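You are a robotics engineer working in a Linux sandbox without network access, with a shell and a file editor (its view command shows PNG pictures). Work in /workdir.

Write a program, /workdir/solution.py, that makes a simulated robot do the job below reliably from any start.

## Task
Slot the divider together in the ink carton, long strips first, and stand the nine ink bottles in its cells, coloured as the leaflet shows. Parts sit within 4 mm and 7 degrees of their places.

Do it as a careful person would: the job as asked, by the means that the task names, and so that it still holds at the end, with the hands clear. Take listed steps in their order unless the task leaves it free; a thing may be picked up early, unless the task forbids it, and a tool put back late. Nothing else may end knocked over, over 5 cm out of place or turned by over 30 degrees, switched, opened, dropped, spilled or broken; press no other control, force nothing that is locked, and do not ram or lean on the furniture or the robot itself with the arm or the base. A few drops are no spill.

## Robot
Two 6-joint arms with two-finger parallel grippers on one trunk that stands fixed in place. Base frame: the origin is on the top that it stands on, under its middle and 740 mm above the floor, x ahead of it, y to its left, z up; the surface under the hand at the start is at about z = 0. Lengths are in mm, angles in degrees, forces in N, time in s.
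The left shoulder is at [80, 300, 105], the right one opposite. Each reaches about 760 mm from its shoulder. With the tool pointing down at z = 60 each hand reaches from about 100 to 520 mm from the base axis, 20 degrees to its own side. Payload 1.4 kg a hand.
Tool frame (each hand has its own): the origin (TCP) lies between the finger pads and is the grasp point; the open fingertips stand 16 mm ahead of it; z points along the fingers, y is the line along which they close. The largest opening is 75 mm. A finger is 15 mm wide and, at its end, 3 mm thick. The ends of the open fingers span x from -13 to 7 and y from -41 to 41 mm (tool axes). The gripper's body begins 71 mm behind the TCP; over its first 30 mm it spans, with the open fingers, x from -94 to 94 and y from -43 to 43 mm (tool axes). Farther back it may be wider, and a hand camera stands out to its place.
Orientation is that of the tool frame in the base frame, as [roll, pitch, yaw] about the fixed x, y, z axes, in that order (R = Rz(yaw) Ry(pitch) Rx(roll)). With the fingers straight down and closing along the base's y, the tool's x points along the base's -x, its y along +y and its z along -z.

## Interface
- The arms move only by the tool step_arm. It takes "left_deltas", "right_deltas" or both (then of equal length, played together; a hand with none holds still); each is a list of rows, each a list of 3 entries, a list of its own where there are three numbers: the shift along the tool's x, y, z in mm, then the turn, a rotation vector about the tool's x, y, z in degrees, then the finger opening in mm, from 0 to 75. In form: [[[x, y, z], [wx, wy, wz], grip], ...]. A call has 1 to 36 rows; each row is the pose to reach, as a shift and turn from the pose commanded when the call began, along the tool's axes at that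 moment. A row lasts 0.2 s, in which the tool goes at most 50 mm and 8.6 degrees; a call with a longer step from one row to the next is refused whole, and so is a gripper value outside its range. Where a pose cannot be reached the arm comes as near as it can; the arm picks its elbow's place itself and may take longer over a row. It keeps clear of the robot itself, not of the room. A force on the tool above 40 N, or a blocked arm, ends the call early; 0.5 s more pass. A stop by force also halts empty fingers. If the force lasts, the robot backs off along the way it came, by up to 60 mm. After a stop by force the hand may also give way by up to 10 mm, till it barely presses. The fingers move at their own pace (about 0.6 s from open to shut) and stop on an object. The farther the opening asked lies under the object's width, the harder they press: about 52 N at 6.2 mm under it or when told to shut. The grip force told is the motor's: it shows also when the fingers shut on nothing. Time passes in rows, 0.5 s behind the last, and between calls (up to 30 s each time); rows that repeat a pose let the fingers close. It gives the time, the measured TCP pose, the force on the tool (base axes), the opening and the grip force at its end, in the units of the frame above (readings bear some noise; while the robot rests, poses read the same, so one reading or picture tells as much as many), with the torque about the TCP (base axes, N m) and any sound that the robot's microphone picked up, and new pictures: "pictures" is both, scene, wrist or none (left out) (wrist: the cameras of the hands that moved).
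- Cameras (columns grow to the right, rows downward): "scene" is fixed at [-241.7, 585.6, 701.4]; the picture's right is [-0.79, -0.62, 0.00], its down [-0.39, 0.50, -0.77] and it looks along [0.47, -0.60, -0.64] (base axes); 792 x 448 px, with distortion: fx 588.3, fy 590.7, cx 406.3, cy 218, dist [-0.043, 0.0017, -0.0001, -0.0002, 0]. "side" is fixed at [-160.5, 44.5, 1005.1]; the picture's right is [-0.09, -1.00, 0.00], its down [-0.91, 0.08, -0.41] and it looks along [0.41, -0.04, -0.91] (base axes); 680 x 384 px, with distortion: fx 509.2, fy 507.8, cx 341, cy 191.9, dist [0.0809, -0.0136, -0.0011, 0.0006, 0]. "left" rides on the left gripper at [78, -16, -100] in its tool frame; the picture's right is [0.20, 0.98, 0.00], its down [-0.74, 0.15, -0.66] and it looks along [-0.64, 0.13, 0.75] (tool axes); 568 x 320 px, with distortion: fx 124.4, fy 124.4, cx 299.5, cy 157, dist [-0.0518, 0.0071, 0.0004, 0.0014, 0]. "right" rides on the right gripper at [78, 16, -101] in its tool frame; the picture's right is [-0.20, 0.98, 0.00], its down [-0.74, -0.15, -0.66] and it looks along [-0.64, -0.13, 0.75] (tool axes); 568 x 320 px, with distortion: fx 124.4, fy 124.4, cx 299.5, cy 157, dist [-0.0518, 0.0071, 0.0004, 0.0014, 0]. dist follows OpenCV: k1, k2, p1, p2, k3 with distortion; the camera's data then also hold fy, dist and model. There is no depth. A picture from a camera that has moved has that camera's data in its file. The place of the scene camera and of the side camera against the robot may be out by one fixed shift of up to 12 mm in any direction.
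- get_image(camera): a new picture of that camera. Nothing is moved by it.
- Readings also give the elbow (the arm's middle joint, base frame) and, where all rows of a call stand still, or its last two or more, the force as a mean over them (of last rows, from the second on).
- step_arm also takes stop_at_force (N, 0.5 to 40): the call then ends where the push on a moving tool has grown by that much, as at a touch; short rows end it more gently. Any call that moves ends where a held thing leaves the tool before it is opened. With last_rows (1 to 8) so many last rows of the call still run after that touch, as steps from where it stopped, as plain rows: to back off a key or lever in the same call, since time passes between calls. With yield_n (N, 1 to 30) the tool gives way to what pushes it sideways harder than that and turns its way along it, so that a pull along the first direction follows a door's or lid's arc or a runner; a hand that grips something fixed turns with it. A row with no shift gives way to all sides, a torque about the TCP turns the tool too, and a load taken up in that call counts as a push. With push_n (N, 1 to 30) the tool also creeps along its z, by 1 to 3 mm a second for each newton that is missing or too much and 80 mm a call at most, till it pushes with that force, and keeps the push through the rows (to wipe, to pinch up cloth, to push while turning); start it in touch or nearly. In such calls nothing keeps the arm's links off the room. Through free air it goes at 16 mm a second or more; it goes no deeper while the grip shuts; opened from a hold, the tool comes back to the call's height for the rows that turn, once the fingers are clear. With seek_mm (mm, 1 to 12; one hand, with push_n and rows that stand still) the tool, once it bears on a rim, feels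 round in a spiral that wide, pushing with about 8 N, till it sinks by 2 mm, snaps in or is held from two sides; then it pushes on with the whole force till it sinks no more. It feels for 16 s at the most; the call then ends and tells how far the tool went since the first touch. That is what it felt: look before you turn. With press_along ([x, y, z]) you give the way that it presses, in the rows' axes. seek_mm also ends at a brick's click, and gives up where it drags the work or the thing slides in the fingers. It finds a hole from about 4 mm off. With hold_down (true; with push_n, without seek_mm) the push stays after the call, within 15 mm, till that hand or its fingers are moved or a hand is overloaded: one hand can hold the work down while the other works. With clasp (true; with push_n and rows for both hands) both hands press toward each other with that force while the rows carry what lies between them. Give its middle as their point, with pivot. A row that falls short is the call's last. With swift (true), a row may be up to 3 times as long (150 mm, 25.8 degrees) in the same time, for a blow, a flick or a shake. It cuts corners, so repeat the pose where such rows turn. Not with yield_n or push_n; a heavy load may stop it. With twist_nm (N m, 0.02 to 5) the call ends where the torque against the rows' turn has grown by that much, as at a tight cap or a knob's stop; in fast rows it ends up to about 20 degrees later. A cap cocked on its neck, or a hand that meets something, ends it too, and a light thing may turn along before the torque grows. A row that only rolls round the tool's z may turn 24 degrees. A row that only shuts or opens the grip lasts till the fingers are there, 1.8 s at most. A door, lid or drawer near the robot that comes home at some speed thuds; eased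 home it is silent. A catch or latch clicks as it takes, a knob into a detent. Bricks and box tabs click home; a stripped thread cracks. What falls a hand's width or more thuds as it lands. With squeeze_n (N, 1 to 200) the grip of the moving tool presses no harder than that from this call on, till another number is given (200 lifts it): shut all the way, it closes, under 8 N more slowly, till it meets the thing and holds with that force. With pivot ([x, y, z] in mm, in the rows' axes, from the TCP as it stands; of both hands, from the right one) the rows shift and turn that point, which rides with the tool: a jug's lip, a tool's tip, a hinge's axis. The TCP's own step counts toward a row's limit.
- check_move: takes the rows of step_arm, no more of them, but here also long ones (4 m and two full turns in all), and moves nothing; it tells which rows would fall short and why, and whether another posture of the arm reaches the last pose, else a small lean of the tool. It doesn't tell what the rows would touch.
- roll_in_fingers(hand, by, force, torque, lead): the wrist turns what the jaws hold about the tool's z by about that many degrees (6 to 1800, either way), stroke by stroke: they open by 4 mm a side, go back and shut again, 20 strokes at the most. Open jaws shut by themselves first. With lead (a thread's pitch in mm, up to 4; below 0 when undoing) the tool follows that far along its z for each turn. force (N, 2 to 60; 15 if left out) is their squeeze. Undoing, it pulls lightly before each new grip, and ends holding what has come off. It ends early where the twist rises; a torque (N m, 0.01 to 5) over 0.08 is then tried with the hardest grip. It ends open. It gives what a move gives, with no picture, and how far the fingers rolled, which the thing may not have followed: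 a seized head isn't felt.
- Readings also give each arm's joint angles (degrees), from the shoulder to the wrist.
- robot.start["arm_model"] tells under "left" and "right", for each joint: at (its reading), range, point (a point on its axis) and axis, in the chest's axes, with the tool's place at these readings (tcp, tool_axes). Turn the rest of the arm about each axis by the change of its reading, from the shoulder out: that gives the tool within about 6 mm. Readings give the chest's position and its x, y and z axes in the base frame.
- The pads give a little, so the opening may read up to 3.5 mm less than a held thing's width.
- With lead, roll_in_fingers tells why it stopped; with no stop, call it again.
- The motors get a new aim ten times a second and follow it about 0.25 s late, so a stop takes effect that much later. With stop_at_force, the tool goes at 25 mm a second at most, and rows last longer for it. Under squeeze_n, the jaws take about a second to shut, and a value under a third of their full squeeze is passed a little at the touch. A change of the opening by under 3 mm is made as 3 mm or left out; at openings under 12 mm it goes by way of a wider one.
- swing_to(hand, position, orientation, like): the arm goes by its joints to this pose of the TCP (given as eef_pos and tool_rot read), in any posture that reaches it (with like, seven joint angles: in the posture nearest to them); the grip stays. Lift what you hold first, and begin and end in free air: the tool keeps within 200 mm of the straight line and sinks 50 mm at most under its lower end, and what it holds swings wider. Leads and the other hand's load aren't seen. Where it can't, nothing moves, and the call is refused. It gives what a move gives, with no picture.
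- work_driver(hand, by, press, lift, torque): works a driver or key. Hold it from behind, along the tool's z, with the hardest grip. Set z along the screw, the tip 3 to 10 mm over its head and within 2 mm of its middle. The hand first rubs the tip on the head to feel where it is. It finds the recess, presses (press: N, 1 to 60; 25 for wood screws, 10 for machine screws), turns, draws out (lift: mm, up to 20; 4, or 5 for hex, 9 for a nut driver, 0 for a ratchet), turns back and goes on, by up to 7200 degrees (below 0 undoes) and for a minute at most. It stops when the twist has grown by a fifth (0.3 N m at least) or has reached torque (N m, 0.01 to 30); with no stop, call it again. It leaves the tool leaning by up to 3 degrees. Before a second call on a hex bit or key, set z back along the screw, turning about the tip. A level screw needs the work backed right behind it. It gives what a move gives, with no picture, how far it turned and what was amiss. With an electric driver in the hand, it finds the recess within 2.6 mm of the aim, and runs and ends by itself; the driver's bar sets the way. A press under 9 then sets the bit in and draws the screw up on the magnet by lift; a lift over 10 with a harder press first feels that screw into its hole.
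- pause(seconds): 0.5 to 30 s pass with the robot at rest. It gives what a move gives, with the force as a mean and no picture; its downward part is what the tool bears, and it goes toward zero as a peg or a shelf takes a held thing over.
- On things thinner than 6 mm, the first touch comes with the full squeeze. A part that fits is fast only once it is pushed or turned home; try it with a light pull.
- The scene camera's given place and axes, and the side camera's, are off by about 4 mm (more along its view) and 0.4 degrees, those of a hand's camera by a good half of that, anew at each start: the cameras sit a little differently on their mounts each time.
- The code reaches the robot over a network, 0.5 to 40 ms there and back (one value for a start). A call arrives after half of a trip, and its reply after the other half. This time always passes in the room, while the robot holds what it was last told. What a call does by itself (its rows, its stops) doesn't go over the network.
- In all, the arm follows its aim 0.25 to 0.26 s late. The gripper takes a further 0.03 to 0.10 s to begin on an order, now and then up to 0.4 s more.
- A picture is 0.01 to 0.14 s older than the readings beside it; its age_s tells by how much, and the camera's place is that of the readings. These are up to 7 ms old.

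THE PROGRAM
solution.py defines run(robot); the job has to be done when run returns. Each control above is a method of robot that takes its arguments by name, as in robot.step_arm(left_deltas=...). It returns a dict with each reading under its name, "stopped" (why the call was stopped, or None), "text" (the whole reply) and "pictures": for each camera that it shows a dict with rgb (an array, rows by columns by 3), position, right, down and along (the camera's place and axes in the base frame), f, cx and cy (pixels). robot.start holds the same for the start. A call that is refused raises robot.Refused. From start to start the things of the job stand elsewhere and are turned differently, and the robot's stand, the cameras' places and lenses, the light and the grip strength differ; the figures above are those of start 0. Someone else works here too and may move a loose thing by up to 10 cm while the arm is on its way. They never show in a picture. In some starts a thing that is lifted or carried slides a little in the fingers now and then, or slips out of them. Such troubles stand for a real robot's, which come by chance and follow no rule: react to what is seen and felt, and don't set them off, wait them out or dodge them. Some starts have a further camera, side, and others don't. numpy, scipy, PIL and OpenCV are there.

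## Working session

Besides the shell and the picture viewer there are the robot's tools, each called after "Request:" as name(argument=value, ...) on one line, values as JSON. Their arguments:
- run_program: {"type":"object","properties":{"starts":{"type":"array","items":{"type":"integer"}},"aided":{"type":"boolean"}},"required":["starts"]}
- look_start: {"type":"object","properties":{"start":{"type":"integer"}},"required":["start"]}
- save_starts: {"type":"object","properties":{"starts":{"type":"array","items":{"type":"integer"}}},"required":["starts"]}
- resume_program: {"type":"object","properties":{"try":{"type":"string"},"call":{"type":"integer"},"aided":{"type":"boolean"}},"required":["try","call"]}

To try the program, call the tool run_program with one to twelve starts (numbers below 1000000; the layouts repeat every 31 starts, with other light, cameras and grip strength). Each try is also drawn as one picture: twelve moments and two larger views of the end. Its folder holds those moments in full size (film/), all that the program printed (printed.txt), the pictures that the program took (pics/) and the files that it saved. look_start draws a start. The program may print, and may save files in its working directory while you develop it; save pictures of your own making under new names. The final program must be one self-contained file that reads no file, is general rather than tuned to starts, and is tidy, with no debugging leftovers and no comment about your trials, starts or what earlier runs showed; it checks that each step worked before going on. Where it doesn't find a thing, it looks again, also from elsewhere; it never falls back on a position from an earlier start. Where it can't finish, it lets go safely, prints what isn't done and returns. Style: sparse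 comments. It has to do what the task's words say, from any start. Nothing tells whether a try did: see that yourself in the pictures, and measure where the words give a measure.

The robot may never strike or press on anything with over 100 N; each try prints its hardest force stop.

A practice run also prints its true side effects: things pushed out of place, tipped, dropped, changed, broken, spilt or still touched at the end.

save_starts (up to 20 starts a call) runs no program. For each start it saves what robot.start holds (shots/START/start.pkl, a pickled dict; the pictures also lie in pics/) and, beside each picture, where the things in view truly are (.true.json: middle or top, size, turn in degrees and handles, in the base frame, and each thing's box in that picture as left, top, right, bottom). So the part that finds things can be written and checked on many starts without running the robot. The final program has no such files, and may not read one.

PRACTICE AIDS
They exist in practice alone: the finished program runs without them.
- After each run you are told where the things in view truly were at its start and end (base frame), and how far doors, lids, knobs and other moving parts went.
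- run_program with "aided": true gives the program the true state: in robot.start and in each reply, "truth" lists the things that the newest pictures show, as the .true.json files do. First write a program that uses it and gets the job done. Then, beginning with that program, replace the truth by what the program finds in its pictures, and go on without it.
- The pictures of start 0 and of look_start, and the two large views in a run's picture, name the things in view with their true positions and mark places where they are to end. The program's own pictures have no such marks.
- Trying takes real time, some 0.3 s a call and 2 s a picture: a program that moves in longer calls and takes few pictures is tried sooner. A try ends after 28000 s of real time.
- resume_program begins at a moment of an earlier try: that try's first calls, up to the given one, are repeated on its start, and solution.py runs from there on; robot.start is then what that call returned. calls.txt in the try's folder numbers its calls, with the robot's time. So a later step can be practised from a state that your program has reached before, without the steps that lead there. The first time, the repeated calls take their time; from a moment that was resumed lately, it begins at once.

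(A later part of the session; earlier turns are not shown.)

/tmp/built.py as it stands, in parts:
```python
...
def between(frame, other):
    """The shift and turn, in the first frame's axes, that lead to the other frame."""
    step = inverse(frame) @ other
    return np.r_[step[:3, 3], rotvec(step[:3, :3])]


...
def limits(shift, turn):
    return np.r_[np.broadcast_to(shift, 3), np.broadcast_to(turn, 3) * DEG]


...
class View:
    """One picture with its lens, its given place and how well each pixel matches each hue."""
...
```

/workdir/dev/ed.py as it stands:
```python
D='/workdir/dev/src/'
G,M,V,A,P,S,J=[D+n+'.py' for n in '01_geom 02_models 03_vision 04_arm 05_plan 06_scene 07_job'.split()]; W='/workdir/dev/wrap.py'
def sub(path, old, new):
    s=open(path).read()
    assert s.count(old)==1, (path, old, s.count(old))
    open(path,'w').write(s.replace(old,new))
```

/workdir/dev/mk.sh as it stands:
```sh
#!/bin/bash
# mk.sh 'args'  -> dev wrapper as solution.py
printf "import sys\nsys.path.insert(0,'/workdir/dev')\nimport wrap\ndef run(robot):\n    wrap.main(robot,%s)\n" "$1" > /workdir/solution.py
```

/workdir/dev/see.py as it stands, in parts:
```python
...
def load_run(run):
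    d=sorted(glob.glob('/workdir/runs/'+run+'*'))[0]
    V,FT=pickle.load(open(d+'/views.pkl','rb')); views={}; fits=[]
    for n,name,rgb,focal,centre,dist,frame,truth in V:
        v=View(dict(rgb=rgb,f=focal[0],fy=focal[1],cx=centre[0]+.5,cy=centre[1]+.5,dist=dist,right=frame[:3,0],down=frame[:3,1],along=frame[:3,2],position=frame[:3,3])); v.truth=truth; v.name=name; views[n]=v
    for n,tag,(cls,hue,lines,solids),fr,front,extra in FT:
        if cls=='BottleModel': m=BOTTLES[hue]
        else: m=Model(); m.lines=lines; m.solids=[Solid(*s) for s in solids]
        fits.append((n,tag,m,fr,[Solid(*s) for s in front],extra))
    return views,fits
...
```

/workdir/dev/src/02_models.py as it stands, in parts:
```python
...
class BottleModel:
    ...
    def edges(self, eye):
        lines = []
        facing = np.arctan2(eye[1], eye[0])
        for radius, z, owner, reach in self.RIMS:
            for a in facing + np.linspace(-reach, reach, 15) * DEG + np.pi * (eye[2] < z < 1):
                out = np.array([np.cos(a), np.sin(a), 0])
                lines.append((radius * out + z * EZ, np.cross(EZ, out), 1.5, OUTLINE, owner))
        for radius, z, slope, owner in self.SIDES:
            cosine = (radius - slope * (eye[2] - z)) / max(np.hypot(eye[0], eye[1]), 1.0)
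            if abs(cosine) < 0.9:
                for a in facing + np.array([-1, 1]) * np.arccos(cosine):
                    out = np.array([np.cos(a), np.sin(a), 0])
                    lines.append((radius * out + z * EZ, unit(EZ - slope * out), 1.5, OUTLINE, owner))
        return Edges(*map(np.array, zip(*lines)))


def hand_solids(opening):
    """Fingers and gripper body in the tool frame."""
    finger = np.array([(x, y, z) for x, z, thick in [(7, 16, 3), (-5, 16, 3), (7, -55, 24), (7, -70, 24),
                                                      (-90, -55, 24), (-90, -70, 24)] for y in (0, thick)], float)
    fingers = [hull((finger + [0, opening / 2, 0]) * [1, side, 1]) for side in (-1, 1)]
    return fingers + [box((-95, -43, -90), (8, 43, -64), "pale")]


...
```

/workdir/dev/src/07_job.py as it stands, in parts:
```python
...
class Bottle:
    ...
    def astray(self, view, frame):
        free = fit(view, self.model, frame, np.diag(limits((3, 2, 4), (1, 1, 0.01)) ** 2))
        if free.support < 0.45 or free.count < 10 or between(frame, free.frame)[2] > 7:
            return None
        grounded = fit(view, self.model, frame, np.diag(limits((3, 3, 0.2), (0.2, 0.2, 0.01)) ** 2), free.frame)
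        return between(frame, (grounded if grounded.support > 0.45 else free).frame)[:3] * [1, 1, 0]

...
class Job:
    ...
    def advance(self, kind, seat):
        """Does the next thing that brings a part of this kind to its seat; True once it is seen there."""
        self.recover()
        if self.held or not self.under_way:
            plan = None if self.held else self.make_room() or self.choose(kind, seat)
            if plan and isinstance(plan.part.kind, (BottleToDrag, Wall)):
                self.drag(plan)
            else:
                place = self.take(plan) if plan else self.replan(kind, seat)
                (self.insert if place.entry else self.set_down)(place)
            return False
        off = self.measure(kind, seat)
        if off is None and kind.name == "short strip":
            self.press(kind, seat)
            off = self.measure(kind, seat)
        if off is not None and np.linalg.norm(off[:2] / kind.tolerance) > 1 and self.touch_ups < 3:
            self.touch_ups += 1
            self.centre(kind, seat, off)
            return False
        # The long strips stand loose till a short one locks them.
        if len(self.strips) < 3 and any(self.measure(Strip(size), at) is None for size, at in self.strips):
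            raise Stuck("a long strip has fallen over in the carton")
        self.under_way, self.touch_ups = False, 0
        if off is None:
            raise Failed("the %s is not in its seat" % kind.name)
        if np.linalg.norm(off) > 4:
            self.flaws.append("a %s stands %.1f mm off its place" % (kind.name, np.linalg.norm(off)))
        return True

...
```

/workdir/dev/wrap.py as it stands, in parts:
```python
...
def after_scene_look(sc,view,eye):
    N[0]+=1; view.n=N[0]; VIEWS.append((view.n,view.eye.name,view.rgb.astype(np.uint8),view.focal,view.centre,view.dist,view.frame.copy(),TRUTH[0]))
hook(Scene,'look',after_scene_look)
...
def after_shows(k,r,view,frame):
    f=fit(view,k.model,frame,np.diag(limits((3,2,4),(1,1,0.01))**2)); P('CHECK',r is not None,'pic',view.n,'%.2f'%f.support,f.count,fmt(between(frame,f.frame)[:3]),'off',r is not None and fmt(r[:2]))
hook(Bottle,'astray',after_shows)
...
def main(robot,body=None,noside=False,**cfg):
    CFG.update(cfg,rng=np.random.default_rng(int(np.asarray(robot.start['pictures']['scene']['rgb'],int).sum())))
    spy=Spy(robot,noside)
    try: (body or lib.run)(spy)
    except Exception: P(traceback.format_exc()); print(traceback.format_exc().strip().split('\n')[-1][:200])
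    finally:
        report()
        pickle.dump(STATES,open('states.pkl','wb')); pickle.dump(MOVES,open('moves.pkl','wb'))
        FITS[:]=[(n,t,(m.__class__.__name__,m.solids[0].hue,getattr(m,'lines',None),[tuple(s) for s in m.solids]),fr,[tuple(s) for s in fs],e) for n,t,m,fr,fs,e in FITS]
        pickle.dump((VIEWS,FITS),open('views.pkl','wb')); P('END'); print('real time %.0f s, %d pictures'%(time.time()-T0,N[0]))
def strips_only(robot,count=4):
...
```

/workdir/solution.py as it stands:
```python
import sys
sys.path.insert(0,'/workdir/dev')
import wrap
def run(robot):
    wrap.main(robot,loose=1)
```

```bash
cd /workdir/dev; python - <<'E'
from ed import *
sub(M,'''        return Edges(*map(np.array, zip(*lines)))


def hand_solids''','''        return Edges(*map(np.array, zip(*lines)))


class SeatedBottleModel(BottleModel):
    """A bottle in a cell, where its label lies in the dark."""

    RIMS = [(19.85, LABEL[1], 2, 75), (13.2, BOTTLE_HEIGHT, 3, 180), (13.2, BOTTLE_HEIGHT, 3, 168)]


def hand_solids''')
sub(J,'''        free = fit(view, self.model, frame, np.diag(limits((3, 2, 4), (1, 1, 0.01)) ** 2))
        if free.support < 0.45 or free.count < 10 or between(frame, free.frame)[2] > 7:
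            return None
        grounded = fit(view, self.model, frame, np.diag(limits((3, 3, 0.2), (0.2, 0.2, 0.01)) ** 2), free.frame)
        return between(frame, (grounded if grounded.support > 0.45 else free).frame)[:3] * [1, 1, 0]''','''        model = SeatedBottleModel(self.ink)
        free = fit(view, model, frame, np.diag(limits((3, 2, 4), (1, 1, 0.01)) ** 2))
        if free.support < 0.5 or free.count < 13 or between(frame, free.frame)[2] > 6:
            return None
        grounded = fit(view, model, frame, np.diag(limits((3, 3, 0.2), (0.2, 0.2, 0.01)) ** 2), free.frame)
        return between(frame, (grounded if grounded.support > 0.5 else free).frame)[:3] * [1, 1, 0]''')
sub(W,"f=fit(view,k.model,frame,np.diag(limits((3,2,4)","f=fit(view,SeatedBottleModel(k.ink),frame,np.diag(limits((3,2,4)")
sub(W,"VIEWS.append((view.n,view.eye.name,view.rgb.astype(np.uint8),","VIEWS.append((view.n,view.eye.name,cv2.imencode('.png',view.rgb.astype(np.uint8))[1].tobytes(),")
sub(W,"print('real time %.0f s, %d pictures'%(time.time()-T0,N[0]))","print('real time %.0f s, %d pictures, %d MB'%(time.time()-T0,N[0],__import__('resource').getrusage(0).ru_maxrss/1024))")
sub('see.py',"        v=View(dict(rgb=rgb,","        if isinstance(rgb,bytes): rgb=cv2.imdecode(np.frombuffer(rgb,np.uint8),1)\n        v=View(dict(rgb=rgb,")
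E
cd ../runs; awk '$1>=425 && $1<=580' 035_start262/trace.txt | cut -c1-170 | grep -v "held\|steer" | head -90
```

```text
 425       go#161 rows 6 err 0.0 -0.1 0.6 | 0.0 0.3 -0.4 0.4 0.0 0.0 F 1.2 0.8 -3.9
 426       go#162 rows 7 err -0.0 -1.7 0.1 | 0.1 0.6 -0.4 0.1 0.0 -0.2 F -0.9 2.8 -5.7
 430       go#163 rows 16 err -0.6 0.8 0.0 | 0.1 0.1 -0.1 0.4 0.3 -0.2 F -4.9 5.7 -5.0
 431   pic 60 carton out 1.5 sup 1.00 n 170 surp 1 at 245.4 -79.3 -81.0 | rel -54.9 46.1 96.5 0.4 0.4 29.5 | true-est -0.3 -0.7 3.0 tilt 2
 434       go#165 rows 7 err 1.2 1.1 -1.3 | -0.0 0.1 0.1 0.0 0.2 -0.8 F -6.9 6.7 -4.9
 436   pic 61 carton out 1.0 sup 1.00 n 170 surp 1 at 244.8 -79.6 -80.9 | rel -54.6 45.9 57.1 -8.1 2.8 29.3 | true-est -0.8 -0.4 2.8 tilt 9
 437       go#167 rows 1 err -0.4 -0.1 0.1 | 0.0 0.1 -0.2 0.2 -0.1 -0.0 F -1.3 0.6 -0.9
 438       go#168 rows 6 err -0.9 -0.3 -0.0 | 0.2 -0.1 0.2 -0.1 0.4 0.8 F 6.5 -5.8 2.2
 440   pic 62 carton out 0.5 sup 1.00 n 171 surp 1 at 244.8 -79.6 -80.9 | rel -53.4 42.4 47.9 -8.2 2.5 30.6 | true-est -0.3 -0.2 3.1 tilt 9
 440     depths 5.1 -4.8
 444       go#170 rows 19 err -0.7 -0.7 -0.6 | -0.2 0.3 -0.3 0.3 -0.8 0.1 F 6.5 -6.9 2.5
 445   pic 63 carton out 1.8 sup 1.00 n 164 surp 3 at 245.8 -78.9 -81.3 | rel -52.1 50.2 31.8 -0.8 0.0 30.4 | true-est -0.9 -0.8 2.7 tilt 1
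 445     depths 18.4 13.9
 449       go#172 rows 14 err -1.8 0.0 -0.7 | 0.1 -0.2 0.5 -0.2 -0.3 0.4 F 0.9 0.5 3.5
 451   pic 64 carton out 0.8 sup 1.00 n 166 surp 2 at 245.8 -79.0 -81.2 | rel -52.9 44.8 8.4 -0.4 -0.0 30.1 | true-est -0.2 -1.2 2.1 tilt 1
 452       go#174 rows 2 err -0.7 -0.9 -0.2 | 0.0 -0.0 0.1 -0.1 -0.4 0.1 F -0.8 1.7 -0.2
 452       go#175 rows 1 err -0.2 -0.2 0.1 | 0.0 -0.0 0.0 -0.0 0.0 0.3 F -1.2 1.1 0.3
 453       go#176 rows 2 err -1.2 -0.7 -0.1 | 0.1 0.1 -0.1 0.2 -0.3 0.1 F -0.7 1.1 4.7
 455   pic 65 carton out 0.3 sup 1.00 n 166 surp 1 at 245.6 -79.0 -81.1 | rel -52.9 45.5 2.1 -0.4 0.2 29.8 | true-est -0.2 -0.8 2.4 tilt 1
 455     settled -0.7 -1.4 -1.9
 458     grip (36.0,) 35.8
 459       go#180 rows 7 err 0.4 -1.5 1.6 | 0.0 -0.2 -0.1 -0.3 -0.2 -0.0 F 0.6 0.2 -4.2
 460       go#181 rows 7 err -1.3 -1.1 1.7 | 0.1 -0.6 0.6 -0.7 -0.2 0.5 F -3.9 6.3 -6.0
 461   pic 66 carton out 1.8 sup 0.97 n 170 surp 2 at 246.2 -78.1 -81.2 | rel l(-0.2 -24.3 25.0)0 s(-26.6 -1.4 25.0)0 l(0.9 22.2 25.0)2 s(27.1 -1.7 25.0)0
 461 CHECK True pic 66 0.96 22 -1.9 -2.0 1.0 off -1.5 -2.4
 461 NOTE centre -1.5 -2.4 0.0
 467       go#183 rows 1 err 0.3 0.4 1.2 | -0.0 -0.2 0.0 -0.0 0.0 -0.4 F 2.8 -3.9 2.6
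 468   pic 67 carton out 1.0 sup 0.99 n 174 surp 1 at 246.2 -78.1 -81.1 | rel l(-0.2 -24.3 25.0)0 s(-26.6 -1.4 25.0)0 l(0.9 22.2 25.0)2 s(27.1 -1.7 25.0)0
 470       go#185 rows 7 err -1.2 0.3 -0.5 | 0.0 0.1 -0.1 0.3 0.1 1.0 F 3.4 -6.8 3.0
 471   pic 68 carton out 0.6 sup 1.00 n 169 surp 1 at 246.6 -78.7 -81.1 | rel l(-0.2 -24.3 25.0)0 s(-26.6 -1.4 25.0)0 l(0.9 22.2 25.0)2 s(27.1 -1.7 25.0)0
 472       go#187 rows 6 err 0.5 -0.6 -0.4 | 0.0 0.4 -0.4 0.2 0.0 -0.0 F -0.5 -1.3 2.9
 473   pic 69 carton out 0.8 sup 1.00 n 163 surp 1 at 246.1 -79.0 -80.9 | rel l(-0.2 -24.3 25.0)0 s(-26.6 -1.4 25.0)0 l(0.9 22.2 25.0)2 s(27.1 -1.7 25.0)0
 475     grip (0.0,) 26.0
 476       go#191 rows 2 err -1.0 1.1 -3.5 | 0.0 0.4 0.1 0.2 0.0 -0.1 F -5.9 5.6 -0.2
 477   pic 70 carton out 1.1 sup 0.99 n 164 surp 1 at 245.3 -79.3 -81.1 | rel -53.9 47.6 4.3 0.3 -0.7 30.0 | true-est -0.5 -1.0 1.2 tilt 1
 478       go#193 rows 1 err 0.4 -0.2 -1.7 | -0.1 0.5 -0.3 0.2 -0.0 0.4 F 1.2 -1.6 -3.3
 479       go#194 rows 1 err -0.2 -0.1 -1.5 | 0.0 0.3 -0.0 0.0 -0.0 0.3 F 0.7 -0.8 -3.4
 479       go#195 rows 1 err -0.2 -0.1 -1.6 | 0.0 0.3 -0.0 0.0 0.0 0.3 F -0.3 -0.6 -3.2
 480       go#196 rows 2 err -1.3 -0.5 -1.8 | 0.0 0.3 -0.0 0.1 -0.3 0.5 F 1.9 -4.4 -0.2
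 481       go#197 rows 2 err -0.5 -1.4 1.0 | -0.1 0.3 -0.6 0.5 -0.6 0.1 F -5.5 7.0 -0.6
 482   pic 71 carton out 1.2 sup 1.00 n 167 surp 2 at 246.3 -79.0 -81.0 | rel -52.4 43.7 3.9 -0.9 0.8 29.9 | true-est 0.8 -0.8 0.6 tilt 2
 482     settled -1.2 -3.2 -0.1
 483       go#199 rows 2 err -1.3 -1.4 -3.9 | 0.0 0.6 -0.0 -0.1 -0.5 -0.0 F 4.7 -7.4 1.2
 484   pic 72 carton out 0.6 sup 1.00 n 166 surp 1 at 245.8 -79.0 -81.1 | rel -52.7 44.8 4.0 -0.6 0.7 29.8 | true-est 0.4 0.3 0.5 tilt 2
 485       go#201 rows 1 err -0.4 0.1 -3.6 | 0.0 0.5 0.1 -0.1 0.0 0.3 F 4.2 -5.6 -0.2
 486       go#202 rows 1 err -0.2 0.2 -3.4 | 0.0 0.5 0.0 0.0 0.0 0.1 F 1.3 -3.8 -1.0
 486       go#203 rows 1 err -0.1 0.2 -3.4 | 0.0 0.5 0.0 0.0 0.0 -0.0 F 3.2 -4.8 -0.5
 487       go#204 rows 1 err -0.1 0.2 -3.3 | 0.0 0.5 0.0 0.0 0.0 0.0 F 3.2 -4.9 -0.7
 488       go#205 rows 1 err 1.0 -1.0 1.2 | -0.2 0.2 -0.5 0.2 -0.4 0.0 F 3.6 -6.3 3.5
 489   pic 73 carton out 0.2 sup 0.99 n 163 surp 0 at 245.9 -78.8 -81.2 | rel -51.4 49.4 3.6 -0.2 -0.7 30.2 | true-est 0.7 0.2 0.9 tilt 1
 489     settled 2.6 1.3 -0.4
 490       go#207 rows 2 err -0.7 -0.9 1.9 | 0.1 -0.1 -0.2 0.2 -0.1 0.4 F -1.2 3.4 -4.9
 491   pic 74 carton out 0.9 sup 1.00 n 164 surp 1 at 245.7 -78.2 -81.3 | rel -51.2 46.1 10.3 -0.2 -0.4 30.3 | true-est -0.2 0.5 0.2 tilt 1
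 492       go#209 rows 1 err -0.8 1.1 -3.2 | 0.0 0.5 -0.1 0.4 0.0 0.2 F -4.7 6.2 0.2
 492       go#210 rows 1 err 0.0 0.4 -4.7 | 0.0 0.7 0.0 0.0 0.0 -0.3 F -0.3 0.6 -4.3
 493       go#211 rows 1 err -0.3 0.0 -3.7 | 0.0 0.6 -0.0 0.0 0.0 0.3 F 1.8 -3.0 -1.8
 494       go#212 rows 1 err -0.2 0.1 -3.2 | 0.0 0.5 0.0 0.0 0.0 0.1 F 2.6 -2.2 -2.6
 495       go#213 rows 1 err -0.2 -0.0 1.4 | -0.1 -0.2 -0.0 0.1 -0.2 0.4 F 2.9 -4.4 1.8
 495   pic 75 carton out 0.6 sup 1.00 n 165 surp 0 at 246.2 -78.5 -81.3 | rel -53.6 47.0 3.7 -0.2 -0.9 30.4 | true-est 0.6 0.1 0.8 tilt 1
 495     settled -0.5 0.3 -0.3
 498     grip (36.0,) 35.8
 499       go#217 rows 6 err 0.3 -1.0 -1.3 | 0.0 0.3 -0.1 -0.2 -0.1 0.0 F 0.3 0.0 -4.0
 500       go#218 rows 7 err -1.1 -2.1 -1.6 | 0.1 -0.1 0.6 -0.7 -0.2 0.6 F -4.4 7.4 -5.1
 501   pic 76 carton out 1.9 sup 0.99 n 170 surp 1 at 246.5 -77.8 -81.4 | rel l(-0.1 -23.3 25.0)0 s(-26.5 -0.4 25.0)0 l(0.1 23.3 25.0)0 s(27.3 -0.7 25.0)0
 501 CHECK True pic 76 1.00 25 -2.3 -1.5 0.9 off -2.1 -1.5
 501 NOTE centre -2.1 -1.5 0.0
 507       go#220 rows 2 err -0.8 1.2 2.6 | -0.2 -0.0 -0.6 0.9 -0.4 0.0 F 2.3 -5.8 4.5
 508   pic 77 carton out 2.4 sup 0.99 n 153 surp 2 at 246.5 -78.3 -81.3 | rel l(-0.1 -23.3 25.0)0 s(-26.5 -0.4 25.0)0 l(0.1 23.3 25.0)0 s(27.3 -0.7 25.0)0
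 512       go#222 rows 7 err -1.8 -1.3 -2.5 | 0.3 0.5 -0.1 0.1 0.2 0.7 F 0.4 0.6 3.8
 513   pic 78 carton out 0.7 sup 1.00 n 163 surp 0 at 246.9 -78.5 -81.3 | rel l(-0.1 -23.3 25.0)0 s(-26.5 -0.4 25.0)0 l(0.1 23.3 25.0)0 s(27.3 -0.7 25.0)0
 514       go#224 rows 6 err -1.0 -1.7 -2.9 | 0.1 0.7 -0.3 0.1 -0.4 0.1 F 0.0 -0.5 4.0
 515   pic 79 carton out 0.8 sup 1.00 n 150 surp 1 at 246.7 -79.0 -81.3 | rel l(-0.1 -23.3 25.0)0 s(-26.5 -0.4 25.0)0 l(0.1 23.3 25.0)0 s(27.3 -0.7 25.0)0
 515       go#226 rows 1 err 0.3 -0.7 -2.2 | 0.0 0.2 0.3 -0.6 -0.0 0.0 F 2.2 -5.3 -0.3
 516       go#227 rows 1 err 1.6 -0.3 -2.0 | 0.0 0.4 0.0 -0.3 0.4 0.0 F 2.7 -3.2 -2.1
 516       go#228 rows 1 err 0.7 0.3 0.5 | 0.0 -0.1 0.0 -0.0 0.3 0.0 F 3.6 -3.1 -1.0
 516       go#229 rows 1 err -0.3 -0.3 0.1 | 0.0 -0.0 0.0 0.0 -0.0 0.5 F 1.4 -1.5 -1.2
 518     grip (0.0,) 25.8
 519       go#232 rows 2 err -2.4 2.4 -3.5 | -0.0 0.2 0.3 0.5 -0.4 -0.2 F -5.1 5.6 -1.1
 520   pic 80 carton out 0.3 sup 0.97 n 155 surp 0 at 246.4 -78.8 -81.2 | rel -55.1 45.3 3.8 -0.1 -0.5 29.7 | true-est -0.6 0.1 0.7 tilt 1
 521       go#234 rows 1 err -0.6 0.5 -1.6 | 0.0 0.3 -0.1 0.3 -0.1 -0.1 F 2.6 -3.2 -1.7
 522       go#235 rows 1 err -0.2 0.3 1.1 | 0.0 -0.2 0.0 0.1 0.0 0.0 F 0.8 -0.2 -0.3
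 523       go#236 rows 2 err -0.1 -0.0 1.3 | -0.0 -0.3 0.1 -0.0 -0.1 0.2 F -3.2 6.2 -0.4
 523   pic 81 carton out 0.3 sup 0.96 n 159 surp 0 at 246.6 -78.7 -81.3 | rel -50.9 47.5 3.5 0.3 -1.9 30.2 | true-est -0.6 -0.0 1.0 tilt 1
 523     settled 2.1 -0.7 -0.5
 525       go#238 rows 2 err -0.6 0.7 -3.8 | 0.1 0.4 0.3 -0.1 0.0 -0.4 F -5.6 5.7 -3.2
 525   pic 82 carton out 0.7 sup 0.98 n 162 surp 1 at 246.3 -78.4 -81.3 | rel -53.0 47.4 4.0 0.4 -0.5 29.6 | true-est -0.6 -1.1 1.5 tilt 3
 527       go#240 rows 1 err -1.7 0.8 -1.1 | 0.0 0.1 0.0 0.4 -0.3 0.0 F 2.6 -4.1 -1.4
 527       go#241 rows 1 err -0.1 -0.1 1.9 | 0.0 -0.3 0.0 -0.0 -0.0 0.1 F 2.0 -2.3 0.6
 528       go#242 rows 2 err -0.7 -0.6 1.4 | 0.1 -0.3 0.1 -0.1 0.0 0.1 F -5.7 3.7 -1.3
 529   pic 83 carton out 0.9 sup 0.98 n 162 surp 1 at 246.7 -78.0 -81.1 | rel -52.4 45.8 4.2 0.2 -0.7 29.7 | true-est -1.2 -0.5 1.3 tilt 4
```

```bash
cd /workdir/dev; python - <<'E'
from ed import *
sub(J,'''        if off is not None and np.linalg.norm(off[:2] / kind.tolerance) > 1 and self.touch_ups < 3:
''','''        astray = off is not None and np.linalg.norm(off[:2] / kind.tolerance) > 1
        if astray and self.touch_ups < (2 if np.linalg.norm(off) < 3 else 6):
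''')
E
./mk.sh ""; cat ../solution.py
```

```text
import sys
sys.path.insert(0,'/workdir/dev')
import wrap
def run(robot):
    wrap.main(robot,)
```

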